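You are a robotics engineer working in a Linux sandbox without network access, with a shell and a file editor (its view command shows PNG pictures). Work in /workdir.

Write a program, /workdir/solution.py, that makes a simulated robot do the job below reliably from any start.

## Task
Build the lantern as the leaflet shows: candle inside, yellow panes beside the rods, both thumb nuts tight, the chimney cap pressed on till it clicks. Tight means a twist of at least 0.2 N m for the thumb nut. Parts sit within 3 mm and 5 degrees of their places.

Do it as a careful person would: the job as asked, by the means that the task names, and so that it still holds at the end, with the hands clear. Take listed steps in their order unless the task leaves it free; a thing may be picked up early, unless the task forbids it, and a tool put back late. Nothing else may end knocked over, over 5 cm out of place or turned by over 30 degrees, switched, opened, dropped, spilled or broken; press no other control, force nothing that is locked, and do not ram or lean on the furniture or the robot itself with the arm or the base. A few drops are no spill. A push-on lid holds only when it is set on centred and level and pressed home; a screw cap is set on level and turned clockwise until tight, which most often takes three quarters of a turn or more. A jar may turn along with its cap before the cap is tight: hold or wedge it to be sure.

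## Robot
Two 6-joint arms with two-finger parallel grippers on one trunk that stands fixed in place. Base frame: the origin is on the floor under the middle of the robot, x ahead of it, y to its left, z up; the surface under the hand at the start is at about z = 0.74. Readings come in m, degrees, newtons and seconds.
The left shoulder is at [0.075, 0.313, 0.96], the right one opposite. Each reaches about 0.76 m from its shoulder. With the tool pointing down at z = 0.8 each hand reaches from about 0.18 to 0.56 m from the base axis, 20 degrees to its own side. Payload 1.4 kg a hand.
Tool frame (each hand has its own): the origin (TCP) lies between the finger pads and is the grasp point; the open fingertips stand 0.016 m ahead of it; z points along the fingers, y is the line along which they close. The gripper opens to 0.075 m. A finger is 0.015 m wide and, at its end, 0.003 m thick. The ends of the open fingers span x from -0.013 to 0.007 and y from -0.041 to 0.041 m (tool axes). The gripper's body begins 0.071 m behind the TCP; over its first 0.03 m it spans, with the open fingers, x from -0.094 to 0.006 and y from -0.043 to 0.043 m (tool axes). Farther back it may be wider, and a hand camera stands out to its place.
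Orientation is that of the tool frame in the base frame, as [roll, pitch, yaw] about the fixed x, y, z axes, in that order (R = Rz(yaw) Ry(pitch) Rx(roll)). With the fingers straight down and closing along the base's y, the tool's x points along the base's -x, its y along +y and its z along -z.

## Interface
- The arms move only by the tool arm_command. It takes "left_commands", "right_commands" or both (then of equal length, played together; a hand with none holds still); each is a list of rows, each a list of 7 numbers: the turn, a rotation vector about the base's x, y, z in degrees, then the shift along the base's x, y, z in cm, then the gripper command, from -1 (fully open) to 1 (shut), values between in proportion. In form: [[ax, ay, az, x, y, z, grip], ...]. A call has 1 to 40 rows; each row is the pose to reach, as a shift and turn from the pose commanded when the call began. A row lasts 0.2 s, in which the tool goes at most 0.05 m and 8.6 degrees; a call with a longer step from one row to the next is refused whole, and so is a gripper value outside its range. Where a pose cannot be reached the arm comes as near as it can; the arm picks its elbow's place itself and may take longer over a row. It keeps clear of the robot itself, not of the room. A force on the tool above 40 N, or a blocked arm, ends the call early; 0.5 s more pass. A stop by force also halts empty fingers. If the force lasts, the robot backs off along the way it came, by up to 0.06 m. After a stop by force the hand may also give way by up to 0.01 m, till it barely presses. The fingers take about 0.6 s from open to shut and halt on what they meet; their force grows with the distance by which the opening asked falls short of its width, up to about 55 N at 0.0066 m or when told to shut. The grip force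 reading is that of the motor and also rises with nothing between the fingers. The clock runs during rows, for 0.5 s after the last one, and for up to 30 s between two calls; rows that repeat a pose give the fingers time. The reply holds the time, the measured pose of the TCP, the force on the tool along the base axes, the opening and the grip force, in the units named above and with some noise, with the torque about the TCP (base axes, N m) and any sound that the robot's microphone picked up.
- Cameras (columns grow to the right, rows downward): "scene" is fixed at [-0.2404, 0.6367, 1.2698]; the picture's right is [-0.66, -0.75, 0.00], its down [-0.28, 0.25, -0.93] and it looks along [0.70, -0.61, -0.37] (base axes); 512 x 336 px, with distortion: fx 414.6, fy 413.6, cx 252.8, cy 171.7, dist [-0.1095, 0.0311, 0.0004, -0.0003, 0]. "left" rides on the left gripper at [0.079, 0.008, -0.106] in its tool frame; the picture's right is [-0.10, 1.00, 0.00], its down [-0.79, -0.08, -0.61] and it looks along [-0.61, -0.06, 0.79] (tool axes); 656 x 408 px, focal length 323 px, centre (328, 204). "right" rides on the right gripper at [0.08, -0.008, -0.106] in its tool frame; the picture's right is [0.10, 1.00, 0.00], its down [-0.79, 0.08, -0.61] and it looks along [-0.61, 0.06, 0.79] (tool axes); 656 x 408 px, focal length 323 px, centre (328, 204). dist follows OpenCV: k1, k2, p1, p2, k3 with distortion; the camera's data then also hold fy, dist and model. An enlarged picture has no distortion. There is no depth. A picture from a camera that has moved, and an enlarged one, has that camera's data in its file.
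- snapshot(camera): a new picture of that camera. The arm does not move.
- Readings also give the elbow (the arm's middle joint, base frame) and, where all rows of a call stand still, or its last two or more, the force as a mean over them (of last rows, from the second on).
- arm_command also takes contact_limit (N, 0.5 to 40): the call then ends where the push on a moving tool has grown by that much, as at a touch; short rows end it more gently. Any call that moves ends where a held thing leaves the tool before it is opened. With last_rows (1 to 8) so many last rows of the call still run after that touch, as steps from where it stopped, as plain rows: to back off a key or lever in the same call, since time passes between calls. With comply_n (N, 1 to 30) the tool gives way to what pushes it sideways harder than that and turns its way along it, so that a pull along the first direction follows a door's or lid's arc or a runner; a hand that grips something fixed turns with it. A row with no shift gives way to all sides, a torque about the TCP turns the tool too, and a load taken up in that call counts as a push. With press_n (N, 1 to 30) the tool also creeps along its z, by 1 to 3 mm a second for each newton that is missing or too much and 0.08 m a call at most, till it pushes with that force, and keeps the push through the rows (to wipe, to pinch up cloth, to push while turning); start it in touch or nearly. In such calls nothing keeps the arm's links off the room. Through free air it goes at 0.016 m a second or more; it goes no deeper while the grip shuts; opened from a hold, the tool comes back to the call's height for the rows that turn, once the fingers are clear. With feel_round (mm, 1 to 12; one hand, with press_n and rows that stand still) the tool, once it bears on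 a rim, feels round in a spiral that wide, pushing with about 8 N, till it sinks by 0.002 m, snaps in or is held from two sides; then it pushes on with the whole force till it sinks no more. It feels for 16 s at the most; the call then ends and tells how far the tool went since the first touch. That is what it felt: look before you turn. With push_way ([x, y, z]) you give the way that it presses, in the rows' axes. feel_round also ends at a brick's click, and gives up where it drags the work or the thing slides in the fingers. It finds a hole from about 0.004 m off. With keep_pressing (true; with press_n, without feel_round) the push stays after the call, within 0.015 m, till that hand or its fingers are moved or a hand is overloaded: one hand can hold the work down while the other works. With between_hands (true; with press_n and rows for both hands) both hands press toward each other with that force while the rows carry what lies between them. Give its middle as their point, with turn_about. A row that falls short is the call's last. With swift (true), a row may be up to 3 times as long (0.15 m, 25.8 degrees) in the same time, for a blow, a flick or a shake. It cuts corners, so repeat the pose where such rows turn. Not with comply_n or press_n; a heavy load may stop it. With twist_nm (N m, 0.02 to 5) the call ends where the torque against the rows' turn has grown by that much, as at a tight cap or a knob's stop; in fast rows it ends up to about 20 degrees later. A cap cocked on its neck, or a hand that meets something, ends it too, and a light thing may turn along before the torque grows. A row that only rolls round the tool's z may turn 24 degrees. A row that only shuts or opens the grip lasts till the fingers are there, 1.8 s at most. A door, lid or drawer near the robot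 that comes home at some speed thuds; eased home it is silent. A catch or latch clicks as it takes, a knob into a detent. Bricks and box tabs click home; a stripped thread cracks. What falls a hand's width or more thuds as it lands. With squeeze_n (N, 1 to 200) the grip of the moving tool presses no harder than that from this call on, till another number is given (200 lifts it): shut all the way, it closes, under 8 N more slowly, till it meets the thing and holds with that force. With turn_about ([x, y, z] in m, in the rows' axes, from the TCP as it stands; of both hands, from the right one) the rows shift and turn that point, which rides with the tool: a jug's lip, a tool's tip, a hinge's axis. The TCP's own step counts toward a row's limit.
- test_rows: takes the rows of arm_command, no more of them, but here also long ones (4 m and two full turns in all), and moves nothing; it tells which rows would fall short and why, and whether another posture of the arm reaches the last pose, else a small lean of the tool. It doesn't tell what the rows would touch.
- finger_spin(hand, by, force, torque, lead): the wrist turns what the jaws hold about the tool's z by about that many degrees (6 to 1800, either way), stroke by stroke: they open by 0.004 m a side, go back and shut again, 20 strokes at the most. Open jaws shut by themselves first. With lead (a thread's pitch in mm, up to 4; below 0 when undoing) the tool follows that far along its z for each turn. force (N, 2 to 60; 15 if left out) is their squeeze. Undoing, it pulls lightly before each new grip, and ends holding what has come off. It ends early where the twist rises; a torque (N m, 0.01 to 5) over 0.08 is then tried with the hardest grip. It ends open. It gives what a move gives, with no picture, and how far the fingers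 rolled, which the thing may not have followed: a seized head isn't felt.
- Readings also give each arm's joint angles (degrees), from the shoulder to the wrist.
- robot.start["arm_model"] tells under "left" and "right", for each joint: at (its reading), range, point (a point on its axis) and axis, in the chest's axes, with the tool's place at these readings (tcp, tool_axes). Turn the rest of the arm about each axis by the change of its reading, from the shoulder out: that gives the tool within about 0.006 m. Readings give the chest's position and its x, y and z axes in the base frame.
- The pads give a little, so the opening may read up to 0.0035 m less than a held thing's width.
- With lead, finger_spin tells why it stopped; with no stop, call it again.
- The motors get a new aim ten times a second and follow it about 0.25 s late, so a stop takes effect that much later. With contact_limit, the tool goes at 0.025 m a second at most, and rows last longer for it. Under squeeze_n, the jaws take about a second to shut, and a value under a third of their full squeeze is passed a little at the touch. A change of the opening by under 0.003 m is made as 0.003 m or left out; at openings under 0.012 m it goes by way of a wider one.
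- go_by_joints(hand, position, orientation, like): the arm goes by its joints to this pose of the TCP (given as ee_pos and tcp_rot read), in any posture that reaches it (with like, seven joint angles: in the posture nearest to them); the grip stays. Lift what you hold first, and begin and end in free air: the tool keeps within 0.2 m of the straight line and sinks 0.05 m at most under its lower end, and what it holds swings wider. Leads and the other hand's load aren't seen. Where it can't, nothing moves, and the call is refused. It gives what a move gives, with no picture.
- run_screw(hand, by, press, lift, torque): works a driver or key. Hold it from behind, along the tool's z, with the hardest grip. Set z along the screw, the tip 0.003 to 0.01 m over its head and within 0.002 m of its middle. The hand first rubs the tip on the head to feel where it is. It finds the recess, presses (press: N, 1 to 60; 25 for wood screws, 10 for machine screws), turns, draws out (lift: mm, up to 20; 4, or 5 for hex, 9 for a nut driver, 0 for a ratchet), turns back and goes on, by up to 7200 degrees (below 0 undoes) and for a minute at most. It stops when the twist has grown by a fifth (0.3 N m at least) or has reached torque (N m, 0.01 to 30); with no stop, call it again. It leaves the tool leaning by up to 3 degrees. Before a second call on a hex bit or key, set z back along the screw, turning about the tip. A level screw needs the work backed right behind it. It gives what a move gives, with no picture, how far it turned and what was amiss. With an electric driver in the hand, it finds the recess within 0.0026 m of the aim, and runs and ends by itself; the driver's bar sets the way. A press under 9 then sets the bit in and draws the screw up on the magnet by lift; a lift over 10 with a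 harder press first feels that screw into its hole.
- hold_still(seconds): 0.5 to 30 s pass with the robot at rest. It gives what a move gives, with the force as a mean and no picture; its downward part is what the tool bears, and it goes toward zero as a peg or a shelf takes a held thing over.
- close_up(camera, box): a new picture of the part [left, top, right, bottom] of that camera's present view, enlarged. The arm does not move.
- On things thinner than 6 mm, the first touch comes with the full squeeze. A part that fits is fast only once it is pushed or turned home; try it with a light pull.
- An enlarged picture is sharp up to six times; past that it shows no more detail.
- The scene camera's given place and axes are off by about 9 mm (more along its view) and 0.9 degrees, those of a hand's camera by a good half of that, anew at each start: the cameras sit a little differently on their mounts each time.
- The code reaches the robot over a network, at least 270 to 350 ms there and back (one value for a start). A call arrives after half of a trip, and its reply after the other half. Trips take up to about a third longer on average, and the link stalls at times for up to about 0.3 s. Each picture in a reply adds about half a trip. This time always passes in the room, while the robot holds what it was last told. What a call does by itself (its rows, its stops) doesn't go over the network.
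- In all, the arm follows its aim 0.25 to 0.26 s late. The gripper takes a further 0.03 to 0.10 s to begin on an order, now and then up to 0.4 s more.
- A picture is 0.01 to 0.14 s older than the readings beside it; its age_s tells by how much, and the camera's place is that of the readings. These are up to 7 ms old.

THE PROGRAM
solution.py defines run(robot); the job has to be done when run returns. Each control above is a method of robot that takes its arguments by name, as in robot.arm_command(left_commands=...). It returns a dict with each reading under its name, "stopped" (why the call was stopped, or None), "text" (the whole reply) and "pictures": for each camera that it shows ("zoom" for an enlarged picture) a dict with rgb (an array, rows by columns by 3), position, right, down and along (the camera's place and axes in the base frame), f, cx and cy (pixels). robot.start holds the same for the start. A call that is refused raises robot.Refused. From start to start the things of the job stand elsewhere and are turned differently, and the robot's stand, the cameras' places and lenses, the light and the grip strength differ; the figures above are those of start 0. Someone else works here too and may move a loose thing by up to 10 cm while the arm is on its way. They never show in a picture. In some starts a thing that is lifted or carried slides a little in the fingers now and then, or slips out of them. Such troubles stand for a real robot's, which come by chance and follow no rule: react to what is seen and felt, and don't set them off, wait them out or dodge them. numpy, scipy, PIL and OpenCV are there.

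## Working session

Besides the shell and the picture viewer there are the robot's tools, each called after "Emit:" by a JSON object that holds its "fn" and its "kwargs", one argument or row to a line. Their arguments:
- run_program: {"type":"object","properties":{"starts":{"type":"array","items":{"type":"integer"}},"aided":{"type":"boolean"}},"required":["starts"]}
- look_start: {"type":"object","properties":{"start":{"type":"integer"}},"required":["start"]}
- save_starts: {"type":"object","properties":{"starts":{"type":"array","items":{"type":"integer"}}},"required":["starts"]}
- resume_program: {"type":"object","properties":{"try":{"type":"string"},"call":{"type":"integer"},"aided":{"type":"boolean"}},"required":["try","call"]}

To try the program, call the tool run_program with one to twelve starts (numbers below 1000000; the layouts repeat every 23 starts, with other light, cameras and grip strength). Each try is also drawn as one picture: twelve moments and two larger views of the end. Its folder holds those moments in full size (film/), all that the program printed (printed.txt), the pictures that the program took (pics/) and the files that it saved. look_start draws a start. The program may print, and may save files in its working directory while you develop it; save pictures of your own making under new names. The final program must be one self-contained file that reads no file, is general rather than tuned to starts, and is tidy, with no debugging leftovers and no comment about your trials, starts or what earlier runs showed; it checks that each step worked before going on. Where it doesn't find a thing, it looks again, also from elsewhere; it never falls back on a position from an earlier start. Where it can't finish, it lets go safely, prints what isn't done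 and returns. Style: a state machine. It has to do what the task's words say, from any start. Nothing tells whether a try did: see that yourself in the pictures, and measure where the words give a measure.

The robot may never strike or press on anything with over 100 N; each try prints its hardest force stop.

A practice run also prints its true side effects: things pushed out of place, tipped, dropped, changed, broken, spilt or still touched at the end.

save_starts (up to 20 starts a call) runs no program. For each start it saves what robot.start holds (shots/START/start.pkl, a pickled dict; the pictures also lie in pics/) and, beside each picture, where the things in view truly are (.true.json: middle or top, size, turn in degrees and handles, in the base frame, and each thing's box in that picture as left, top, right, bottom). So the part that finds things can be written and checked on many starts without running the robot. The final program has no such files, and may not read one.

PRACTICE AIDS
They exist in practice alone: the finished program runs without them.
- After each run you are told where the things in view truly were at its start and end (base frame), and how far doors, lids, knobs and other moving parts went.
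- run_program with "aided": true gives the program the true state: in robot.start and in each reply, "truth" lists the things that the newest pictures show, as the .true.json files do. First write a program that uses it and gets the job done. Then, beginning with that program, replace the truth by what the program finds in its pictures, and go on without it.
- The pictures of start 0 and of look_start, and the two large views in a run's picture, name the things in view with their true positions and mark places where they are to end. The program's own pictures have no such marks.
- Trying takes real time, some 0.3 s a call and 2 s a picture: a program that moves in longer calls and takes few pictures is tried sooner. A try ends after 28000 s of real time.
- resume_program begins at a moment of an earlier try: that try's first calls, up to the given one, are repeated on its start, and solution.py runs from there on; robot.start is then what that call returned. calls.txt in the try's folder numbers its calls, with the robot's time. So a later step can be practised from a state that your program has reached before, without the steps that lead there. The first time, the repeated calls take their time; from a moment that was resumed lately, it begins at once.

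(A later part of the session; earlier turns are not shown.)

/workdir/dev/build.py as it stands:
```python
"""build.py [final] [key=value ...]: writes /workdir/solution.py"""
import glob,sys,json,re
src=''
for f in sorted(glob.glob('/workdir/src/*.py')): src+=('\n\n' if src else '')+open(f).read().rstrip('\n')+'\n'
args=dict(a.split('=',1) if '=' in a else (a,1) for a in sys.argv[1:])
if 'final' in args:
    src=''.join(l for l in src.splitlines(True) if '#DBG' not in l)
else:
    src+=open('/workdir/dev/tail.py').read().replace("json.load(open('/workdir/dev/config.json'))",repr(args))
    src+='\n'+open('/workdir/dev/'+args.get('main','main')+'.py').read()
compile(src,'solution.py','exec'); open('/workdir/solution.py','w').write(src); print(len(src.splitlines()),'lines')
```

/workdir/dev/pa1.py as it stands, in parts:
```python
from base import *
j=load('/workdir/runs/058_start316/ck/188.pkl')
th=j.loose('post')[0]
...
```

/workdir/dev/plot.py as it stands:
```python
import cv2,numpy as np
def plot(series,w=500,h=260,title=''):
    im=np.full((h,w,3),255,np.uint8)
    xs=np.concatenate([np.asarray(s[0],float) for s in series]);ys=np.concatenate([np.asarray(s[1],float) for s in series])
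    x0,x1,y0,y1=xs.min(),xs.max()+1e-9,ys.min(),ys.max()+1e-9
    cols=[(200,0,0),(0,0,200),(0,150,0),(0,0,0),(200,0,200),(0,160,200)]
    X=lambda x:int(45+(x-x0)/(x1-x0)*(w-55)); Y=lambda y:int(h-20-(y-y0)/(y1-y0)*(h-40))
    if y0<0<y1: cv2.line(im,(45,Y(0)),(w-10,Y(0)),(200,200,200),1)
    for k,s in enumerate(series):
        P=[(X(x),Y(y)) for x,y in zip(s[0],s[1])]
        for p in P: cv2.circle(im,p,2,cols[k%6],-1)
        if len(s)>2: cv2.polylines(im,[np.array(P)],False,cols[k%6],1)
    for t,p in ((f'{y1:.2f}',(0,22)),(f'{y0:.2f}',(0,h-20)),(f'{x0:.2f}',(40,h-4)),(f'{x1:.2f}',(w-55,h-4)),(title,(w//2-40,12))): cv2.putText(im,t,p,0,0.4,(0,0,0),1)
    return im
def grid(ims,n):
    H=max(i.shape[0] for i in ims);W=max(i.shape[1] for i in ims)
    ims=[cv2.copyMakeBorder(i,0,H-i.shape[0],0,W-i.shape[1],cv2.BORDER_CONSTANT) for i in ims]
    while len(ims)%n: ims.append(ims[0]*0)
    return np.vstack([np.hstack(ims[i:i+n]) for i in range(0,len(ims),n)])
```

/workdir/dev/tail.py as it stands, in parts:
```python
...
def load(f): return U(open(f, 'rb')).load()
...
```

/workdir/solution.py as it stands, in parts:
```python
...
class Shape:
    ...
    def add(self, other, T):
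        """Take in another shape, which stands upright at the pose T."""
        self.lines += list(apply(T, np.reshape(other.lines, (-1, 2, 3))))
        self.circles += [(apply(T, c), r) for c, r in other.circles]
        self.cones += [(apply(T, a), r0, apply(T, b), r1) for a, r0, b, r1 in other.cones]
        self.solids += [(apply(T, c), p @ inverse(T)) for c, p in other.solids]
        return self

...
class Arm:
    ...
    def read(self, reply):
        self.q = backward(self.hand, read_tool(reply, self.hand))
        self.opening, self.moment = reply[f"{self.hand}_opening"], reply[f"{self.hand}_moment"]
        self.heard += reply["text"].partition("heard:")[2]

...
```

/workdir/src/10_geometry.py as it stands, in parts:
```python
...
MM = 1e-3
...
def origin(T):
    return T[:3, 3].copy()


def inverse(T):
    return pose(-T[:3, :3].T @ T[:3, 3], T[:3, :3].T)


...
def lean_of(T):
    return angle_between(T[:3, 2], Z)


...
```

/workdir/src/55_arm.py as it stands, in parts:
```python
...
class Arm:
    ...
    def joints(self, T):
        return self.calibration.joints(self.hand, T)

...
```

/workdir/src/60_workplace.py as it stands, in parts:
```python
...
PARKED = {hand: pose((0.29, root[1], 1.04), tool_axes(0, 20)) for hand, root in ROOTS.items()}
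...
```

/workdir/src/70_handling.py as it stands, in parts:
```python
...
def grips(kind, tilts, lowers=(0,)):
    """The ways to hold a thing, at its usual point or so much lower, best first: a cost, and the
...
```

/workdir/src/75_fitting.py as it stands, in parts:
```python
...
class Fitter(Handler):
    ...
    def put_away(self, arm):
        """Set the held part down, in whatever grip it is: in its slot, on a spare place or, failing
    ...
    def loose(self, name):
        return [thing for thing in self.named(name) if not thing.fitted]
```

```bash
cd /workdir && python3 dev/build.py && cat dev/base.py && cat > dev/pa2.py <<'E'
from base import *
import time
j=load('/workdir/runs/058_start316/ck/188.pkl')
th=j.loose('post')[0]
for a in j.arms: a.q=a.goal=a.joints(PARKED[a.hand])
arm=j.left
j.park=lambda a:None
for tilt in (0,30,60,75,90,-30,-60,-75,-90):
    G=grips(th.kind,(tilt,))[0][1][0]
    th.parent,th.local,arm.held=arm,inverse(G),th; arm.opening=14*MM; th.lost=False
    out=[]
    j.put_down=lambda a,T: out.append(f"{origin(T).round(3)} lean{lean_of(T):.0f}")
    t=time.time()
    try: j.put_away(arm)
    except Trouble as e: out.append(str(e))
    print(tilt,out,th.lost,round(time.time()-t,1),flush=True)
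E
cd dev && timeout 550 python3 pa2.py
```

```text
2840 lines
import glob,pickle,json,sys,os,time
for _f in sorted(glob.glob('/workdir/src/*.py')): exec(compile(open(_f).read(),_f,'exec'))
sys.path.insert(0,'/workdir/dev')
from plot import plot,grid
np.set_printoptions(precision=4,suppress=True,linewidth=200)
def campose(p): return pose(p['position'],Rotation.from_matrix(np.c_[p['right'],p['down'],p['along']]).as_matrix())
def loadpic(run,k):
    f=glob.glob(f'/workdir/runs/{run}/pics/{k:03d}_*.png')[0]
    d=json.load(open(f[:-4]+'.json')); d['rgb']=cv2.imread(f)[:,:,::-1].copy(); return d
def pic(run,k,slack=.002):
    d=loadpic(run,k); return Picture(d,campose(d),slack)
def draw(pic,items,sc=1,flip=True,txt='',sp=5):
    im=cv2.resize(pic.rgb[:,:,::-1],None,fx=sc,fy=sc,interpolation=cv2.INTER_CUBIC if sc>=1 else cv2.INTER_AREA)
    cols=[(0,0,255),(255,0,255),(255,128,0),(255,255,255),(0,255,255)]
    for i,it in enumerate(items):
        shape,T=it[:2]; P,W=facing_edges(pic,shape,T,sp/min(sc,1))
        U=pic.pixels(apply(T,P))
        for u in U[pic.shows(U)]: 
            v=(u+0.5)*sc-0.5
            cv2.circle(im,(int(round(v[0]*16)),int(round(v[1]*16))),10,cols[i%5],-1,cv2.LINE_AA,4)
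    if flip: im=im[::-1,::-1].copy()
    cv2.putText(im,txt,(3,14),0,0.5,(0,255,255),1)
    return im
def show(ims,n,f='a'): cv2.imwrite(f'/workdir/tmp/{f}.png',grid(ims,n))
def bundle(make,params,views,fixed=(),reaches=(10,6,4,3,2),prior=None,psd=1.0):
    """views: list of [[(picture,key,offset)],T,blockers]; make(key,**params) (mm); fits parameters and poses"""
    names=[k for k in params if k not in fixed]; p0=dict(params)
    for reach in reaches:
        cache={}
        def shp(key,k=None,e=0):
            if (key,k,e) not in cache: cache[key,k,e]=make(key,**({**params,k:params[k]+e} if k else params))
            return cache[key,k,e]
        data=[]
        for vi,(pics,T,others) in enumerate(views):
            for pic,key in pics:
                sh=shp(key); eye=apply(inverse(T),pic.eye); sp=6*length(sh.middle-eye)/pic.f
                P,W=sh.samples(eye,sp); px,n=edge_pixels(pic,T,P,W)
                keep=pic.shows(px)&~sh.hides(eye,2*P-eye if sh.smooth else P,-0.12e-3)&(np.abs((W*unit(P-eye)).sum(1))<.985)
                for o in others:
                    bk=inverse(o.pose); keep&=~o.shape.hides(apply(bk,pic.eye),apply(bk@T,P),o.margin)
                if not keep.any(): continue
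                px,n=px[keep],n[keep]; off,_=pic.edges_near(px,n,reach)
                off=np.take_along_axis(off,np.abs(off).argmin(1)[:,None],1)[:,0]
                m=EdgeMatch.__new__(EdgeMatch); m.picture,m.points,m.normals=pic,P[keep],n
                Jp=m.rates(T); Js=[]
                for k in names:
                    for e in (1e-4,-1e-4):
                        P2,_=shp(key,k,e).samples(eye,sp)
                        if len(P2)==len(P): break
                    Js.append(((pic.pixels(apply(T,P2[keep]))-px)*n).sum(1)/e if len(P2)==len(P) else 0*off)
                ok=np.abs(off)<1e3; data.append((vi,np.c_[Jp,np.array(Js).T][ok],off[ok]))
        nv=6*len(views); x=np.zeros(nv+len(names))
        for it in range(8):
            H=np.diag(np.r_[np.tile(1/np.square(prior[1]) if prior else [1e4]*3+[0.1]*3,len(views)),[1/psd**2]*len(names)]); b=np.zeros(len(x))
            if prior: b[:nv]=np.diag(H)[:nv]*np.concatenate([step_between(v[1],t) for v,t in zip(views,prior[0])])
            R=[]
            for vi,J,r in data:
                ix=np.r_[6*vi:6*vi+6,nv:len(x)]; e=r-J@x[ix]; R.append(e)
                w=1/(1+(e/max(0.6,reach*0.25))**2)**2; H[np.ix_(ix,ix)]+=J.T@(J*w[:,None]); b[ix]+=J.T@(w*r)
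            x=np.linalg.solve(H,b)
        for vi,v in enumerate(views): v[1]=nudged(v[1],x[6*vi:6*vi+6])
        for k,d in zip(names,x[nv:]): params[k]+=d
    sd=np.sqrt(np.diag(np.linalg.inv(H)))[nv:]
    print('median resid %.2f'%np.median(np.abs(np.concatenate(R))),' '.join(f'{k}={params[k]:.2f}({s:.2f})' for k,s in zip(names,sd)))
    return params
exec(compile(open('/workdir/dev/tail.py').read().replace("json.load(open('/workdir/dev/config.json'))","{}"),'tail','exec'))
def rundir(r):
    g=sorted(glob.glob(f'/workdir/runs/{r}*')); return g[-1]
0 ['[0.3  0.27 0.74] lean0'] False 0.1
30 ['[0.3  0.27 0.74] lean0'] False 0.1
60 ['[ 0.3  -0.27  0.74] lean0'] False 0.2
75 ['[ 0.3  -0.27  0.74] lean0'] False 2.6
90 ['[0.3   0.27  0.755] lean90'] True 0.4
-30 ['[0.3  0.27 0.74] lean0'] False 0.1
-60 ['[0.3  0.27 0.74] lean0'] False 0.1
-75 ['[0.3  0.34 0.74] lean0'] False 0.1
-90 ['[0.269 0.154 0.755] lean90'] True 0.2
```

```bash
cd /workdir && cat src/70_handling.py
```

```text
# ---------------------------------------------------------------- handling things

LIFT = 35 * MM
BODY_PLAY = 0.08  # room kept between the hand and the table, for each metre behind the grasp point
TILTS = (0, *(sign * tilt for tilt in (10, 20, 30, 45, 52, 60, 75, 90, 120, 135) for sign in (1, -1)))
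BITE = 8 * MM  # about how far ahead of the grasp point the pads bear

# grip: the tool's pose in the thing's frame; end: the pose that the thing is taken to, if any.
Plan = namedtuple("Plan", "arm grip end")


def grips(kind, tilts, lowers=(0,)):
    """The ways to hold a thing, at its usual point or so much lower, best first: a cost, and the
    grips that its symmetry makes alike."""
    period, found = kind.spin or kind.sides, []
    sides = range(0, 360 if any(kind.hold[:2]) else period, kind.sides)
    for tilt, shallower, side, lower in itertools.product(tilts, range(0, 16 - kind.depth, 4)[:3], sides, lowers):
        R = tool_axes(side, tilt)
        G = pose((kind.hold - R[:, 2] * (kind.depth + shallower) - Z * lower) * MM, R)
        alike = [pose(R=turn(Z * spin)) @ G for spin in range(0, 360, period)]
        found.append(((tilt / 25) ** 2 + shallower, alike))
    return sorted(found, key=lambda entry: entry[0])


def rim_grips():
    """The ways to take a pane by its rim, each with a cost for how far it has to tip to lie flat in the fingers."""
    places = [vec(i, 0, k) for i, k in itertools.product(np.linspace(-1, 1, 7), repeat=2) if 1 in (abs(i), abs(k))]
    for place, way, slant, side in itertools.product(places, range(0, 360, 15), range(-40, 41, 10), (0, 180)):
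        R = turn(Y * way) @ turn(X * slant) @ turn(Z * side)
        if R[:, 2] @ unit(np.trunc(place)) < -0.45:
            yield (slant / 15) ** 2, pose(PANE.middle + place * (PANE.extent - 8 * MM) - R[:, 2] * BITE, R)


def wide_for(kind):
    """The opening with which the fingers go round a thing."""
    return min(Arm.OPEN, (kind.width + 22) * MM)


def narrow_for(kind):
    """The opening with which the fingers leave a thing."""
    return (kind.width + 12) * MM


def sag_room(arm, T):
    """How much higher than at T the tool is kept, as far as the arm reaches, for a long thing
    that may have slid down in the fingers."""
    heights = range(26, 0, -2) if arm.held.shape in (POST, PANE) else ()
    return next((height * MM for height in heights if arm.room(rise(T, height * MM)) > 2), 0)


def backed(T, kind):
    """The tool's pose T, drawn back till the fingers are clear of a thing."""
    top = kind.shape.corners[:, 2].max() - kind.hold[2] * MM
    return T @ pose(-Z * max(45 * MM, top + 28 * MM))


class Handler(Finder):
    """Takes hold of things, carries them and slides them over the table."""

    def strain(self, arm, kind, T, opening, obstacles, lift=0.0):
        """How awkward it is to hold something with the tool at T and to lift it from there;
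        infinite if the arm or the room does not allow it."""
        poses, room, gap, other = [T, backed(T, kind), rise(T, lift)], math.inf, 12 * MM, self.other(arm)
        for P in poses:
            room = min(room, arm.room(P))
            if room < 3:
                return math.inf
        if self.elbow_room(arm, arm.joints(T), other.joints(PARKED[other.hand])) < 0:
            return math.inf
        hand = hand_shape(opening, True)
        play = BODY_PLAY * np.maximum(-hand.corners[:, 2], 0)
        gap = min(gap, (apply(T, hand.corners)[:, 2] - play).min() - TABLE)
        for P in poses:
            gap = self.gap([(hand, np.eye(4))], P, obstacles, gap)
            if gap < 1.1 * MM:
                return math.inf
        return 16 / room + 10 * MM / gap + (arm.joints(T)[5] / 90) ** 2

    def plan(self, thing, targets, arms, tilts=TILTS, lift=LIFT, lowers=(0,)):
        """The best way to take a thing in one grip to the first target that allows it, or None.
        After setbacks the choice varies."""
        kind, here, best, least = thing.kind, self.obstacles(), None, math.inf
        ways = list(itertools.product(grips(kind, tilts, lowers), arms))

        @lru_cache(maxsize=None)
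        def taking(way):
            (_, alike), arm = ways[way]
            return [self.strain(arm, kind, thing.pose @ G, wide_for(kind), here, LIFT)
                    + self.chance.random() * min(self.setbacks, 2) for G in alike]

        for target in targets:
            there = [*self.obstacles(thing), Blocker(thing.shape, target, 0)]
            for way, ((cost, alike), arm) in enumerate(ways):
                if cost + 2 < least and cost + min(taking(way)) < least:
                    first = taking(way)
                    last = [self.strain(arm, kind, target @ G, narrow_for(kind), there, lift) for G in alike]
                    if cost + min(first) + min(last) < least:
                        grip, least = alike[np.argmin(first)], cost + min(first) + min(last)
                        best = Plan(arm, grip, target @ alike[np.argmin(last)] @ inverse(grip))
            if best:
                break
        return best

    def plan_rim(self, pane):
        """The best way to take a fallen pane by some free stretch of its rim, or None."""
        obstacles, best, least = self.obstacles(), None, math.inf
        for (cost, G), arm in itertools.product(rim_grips(), (self.right, self.left)):
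            cost += (arm is self.left) + self.chance.random() * min(self.setbacks, 2)
            if cost < least and (pane.pose @ G)[2, 2] < 0.1:
                cost += self.strain(arm, pane.kind, pane.pose @ G, wide_for(pane.kind), obstacles, 2 * LIFT)
                if cost < least:
                    best, least = Plan(arm, G, None), cost
        say("plan_rim", least, *((best.arm.hand, pane.pose @ best.grip, "slant", angle_between(best.grip[:3, 2], Y) - 90) if best else ()))  #DBG
        return best

    def sweeps(self, thing, way):
        """The things that one would brush by sliding a thing through these poses."""
        return [other for other in self.things if other not in self.group(thing) and any(
            gap_between(thing.shape, T, other.shape, other.pose, 15 * MM) < 15 * MM for T in way)]

    def plan_slide(self, thing, way, arms):
        """The best plans, one for each arm, to slide a thing through the poses; None if there are none."""
        kind, group, choices = thing.kind, self.group(thing), []
        stages = [(T, [*self.obstacles(*group), *(Blocker(part.shape, T @ inverse(thing.pose) @ part.pose, 0)
                                                  for part in group)])
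                  for T in (way[0], way[-1], way[len(way) // 2])]
        for arm in arms:
            choices.append([])
            for cost, alike in grips(kind, (0, 10, 20, 30, 40, 50)):
                G = min(alike, key=lambda G: length(origin(way[-1] @ G) - ROOTS[arm.hand]))
                for T, obstacles in stages:
                    if cost < math.inf:
                        cost += self.strain(arm, kind, T @ G, wide_for(kind), obstacles) / 2
                if cost < math.inf:
                    choices[-1].append((cost, Plan(arm, G, way[-1])))
        hand = hand_shape(wide_for(kind), True)
        for team in sorted(itertools.product(*choices), key=lambda team: sum(cost for cost, _ in team)):
            places = [(plan.grip, backed(plan.grip, kind)) for _, plan in team]
            if len(team) == 1 or all(gap_between(hand, A, hand, B, 0.04) > 0.035
                                     for A, B in itertools.product(*places)):
                return [plan for _, plan in team]
        return None

    def refresh(self, arm, thing, more_doubt=0):
        """Look at a thing, or at what it stands in, and put its pose right; tells if it is there."""
        whole = self.whole(thing)
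        things, shape = self.frame(whole)
        picture = self.look(arm, apply(whole.pose, shape.corners), 3)
        if whole is self.base:
            return self.anchor(arm, picture)
        picture.blockers = self.blockers(arm, things)
        tilt = 2 if whole.shape is ROOF or whole.parent else 0.5
        doubt = self.doubt(arm, whole.pose, vec(3, 3, tilt) * MM, vec(tilt, tilt, 2)) + more_doubt
        fit = locate(picture, shape, whole.pose, doubt, enough=0.8)
        note(f"refresh {whole.kind.name}", [picture], shape, fit, step_between(whole.pose, fit.pose))  #DBG
        if fit.share < 0.68 or fit.count < 30:
            return False
        whole.put(fit.pose, whole.parent)
        return True

    def take_hold(self, thing, plans):
        kind = thing.kind
        for arm, grip, _ in plans:
            arm.grip = arm.grip_for(wide_for(kind))
            self.travel(arm, backed(thing.pose @ grip, kind), exact=True, ask_way=arm is plans[0].arm)
            if not self.refresh(arm, thing):
                thing.lost = thing.shape is POST
                self.whole(thing).lost = True
                raise Trouble(f"the {kind.name} is not where it was")
        for arm, grip, _ in plans:
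            T, arm.busy_with, arm.heard = thing.pose @ grip, kind, ""
            above = between(backed(T, kind), T, 0.2)
            miss = arm.settle([*arm.line(above, 10 * MM), *arm.line(T, 10 * MM, above)], Arm.GENTLY)
            say("at grasp", step_between(T, arm.pose))  #DBG
            if miss > 6 * MM:
                self.whole(thing).lost = True
                raise Trouble(f"the fingers met something on their way to the {kind.name}")
            arm.shut(kind.squeeze)
            say("shut", arm.opening, step_between(T, arm.pose))  #DBG
        if not all(plan.arm.grips(kind) for plan in plans):
            thing.lost = self.whole(thing).lost = True
            raise Trouble(f"the fingers missed the {kind.name}")

    def let_go(self, kind, *arms):
        """Take the strain off what the fingers hold, open them and draw back."""
        with suppress(Trouble):
            send({arm: [arm.aim(arm.q)] * 2 for arm in arms})
        for arm in arms:
            arm.goal, arm.held = arm.q, None
            arm.set_fingers(narrow_for(kind))
        for arm in arms:
            arm.busy_with = None
            arm.move(backed(arm.aimed, kind), 8 * MM)

    def pick_up(self, thing, plan, lift=LIFT):
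        arm, holder = plan.arm, thing.parent
        self.take_hold(thing, [plan])
        thing.put(arm.pose @ centred(thing.shape, inverse(arm.pose) @ thing.pose, inverse(plan.grip)), arm)
        arm.held = thing
        if holder is self.other(arm):
            self.let_go(thing.kind, holder)
        T = rise(arm.aimed, lift)
        arm.move(rise(T, lift and sag_room(arm, T)), 7 * MM)
        if not arm.grips(thing.kind):
            raise Trouble(f"the {thing.kind.name} slipped out of the fingers")

    def rake(self, thing):
        """Draw a lying post sideways toward an arm with its open fingers, if there is room."""
        arm, across = self.nearest_arm(thing.centre), unit(np.cross(Z, thing.pose[:3, 2]))
        across *= math.copysign(1, across @ (ROOTS[arm.hand] - thing.centre))
        start = pose(level(thing.centre - 21 * MM * across) + Z * (TABLE + 21 * MM), tool_axes(heading(-across), 35))
        others = self.obstacles(thing)
        pull = max((turn(Z * slant) @ across * 70 * MM for slant in (0, 20, -20, 40, -40)), key=lambda pull: min(
            gap_between(POST, shifted(thing.pose, pull), other.shape, other.pose, 10 * MM) for other in others))
        end = shifted(start, pull)
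        if all(self.strain(arm, thing.kind, T, Arm.OPEN, others, LIFT) < math.inf for T in (start, end)):
            arm.grip = arm.grip_for(Arm.OPEN)
            self.travel(arm, rise(start, LIFT), exact=True)
            arm.settle(arm.line(start, 8 * MM), Arm.GENTLY)
            arm.move(end, 6 * MM)
            arm.move(shifted(end, 2 * LIFT * Z - 0.4 * pull), 10 * MM)

    def slide(self, thing, way, plans):
        """Slide a thing through the poses, pulling as hard as its friction turns out to need."""
        self.take_hold(thing, plans)
        arms, force = [plan.arm for plan in plans], thing.kind.weight / len(plans)
        grips_now, thing.lost = [inverse(thing.pose) @ arm.pose for arm in arms], True
        low = Z * (0.5 * thing.kind.hold[2] * MM)
        for T in [*way[1:], *[way[-1]] * 4]:
            ends = [T @ grip for grip in grips_now]
            pulls = [level(origin(end) - origin(arm.pose)) for arm, end in zip(arms, ends)]
            if max(map(length, pulls)) >= 5 * MM:
                send({arm: [arm.aim(arm.joints(between(arm.pose, end, share)), pull * force - Z, -low @ end[:3, :3])
                            for share in (0.25, 0.5, 0.75, 1, 1)] for arm, end, pull in zip(arms, ends, unit(pulls))})
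                lags = [(origin(end) - origin(arm.pose)) @ pull for arm, end, pull in zip(arms, ends, unit(pulls))]
                force = float(np.clip(force + 90 * np.mean(lags), 0, 12))
                say("slide", T, force, *(step_between(end, arm.pose) for arm, end in zip(arms, ends)), [a.opening for a in arms])  #DBG
            T = shifted(T, level(np.mean([origin(arm.pose) - origin(end) for arm, end in zip(arms, ends)], axis=0)))
            if thing is self.base:
                self.calibration.place_base(T, 4 * MM, 3)
            else:
                thing.put(T)
        self.let_go(thing.kind, *arms)
        if not self.refresh(arms[0], thing):
            raise Trouble(f"the {thing.kind.name} did not come along")
        thing.lost = False


def centred(shape, found, planned):
    """Where a thing comes to lie in the tool's frame as the fingers shut on it."""
    point, R = apply(inverse(planned), BITE * Z), planned[:3, :3]
    if shape is PANE:
        R = swing(R[:, 1], Y * R[1, 1]) @ R
    return pose(apply(found, point) * (1, 0, 1) - R @ point, R)


def sliding(arm):
    """The covariance that a held thing's pose gets from sliding a little between the fingers."""
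    rates = frame_rates(arm.pose, arm.held.pose)
    return rates @ spread(vec(2, 0, 2) * MM, vec(0, 2, 0)) @ rates.T
```

```bash
cd /workdir && python3 dev/build.py final && awk 'length>120 {print FNR": "length}' solution.py; python3 -m pyflakes solution.py 2>&1 | head; python3 - <<'E'
import ast,re,collections,builtins
src=open('/workdir/solution.py').read()
t=ast.parse(src)
words=collections.Counter(re.findall(r'[A-Za-z_][A-Za-z_0-9]*',src))
defs=set()
for n in ast.walk(t):
    if isinstance(n,(ast.FunctionDef,ast.ClassDef)): defs.add(n.name)
    if isinstance(n,ast.Name) and isinstance(n.ctx,ast.Store): defs.add(n.id)
    if isinstance(n,ast.arg): defs.add(n.arg)
    if isinstance(n,(ast.Import,ast.ImportFrom)):
        for a in n.names: defs.add((a.asname or a.name).split('.')[0])
    if isinstance(n,ast.ExceptHandler) and n.name: defs.add(n.name)
print('once:',[d for d in defs if words[d]==1])
print('undefined:',{n.id for n in ast.walk(t) if isinstance(n,ast.Name) and isinstance(n.ctx,ast.Load) and n.id not in defs and not hasattr(builtins,n.id)})
E
cp solution.py old/final_B.py; grep -n "DBG\|say(\|note(\|open(" solution.py
```

```text
2657 lines
python3.13: No module named pyflakes
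once: []
undefined: set()
```

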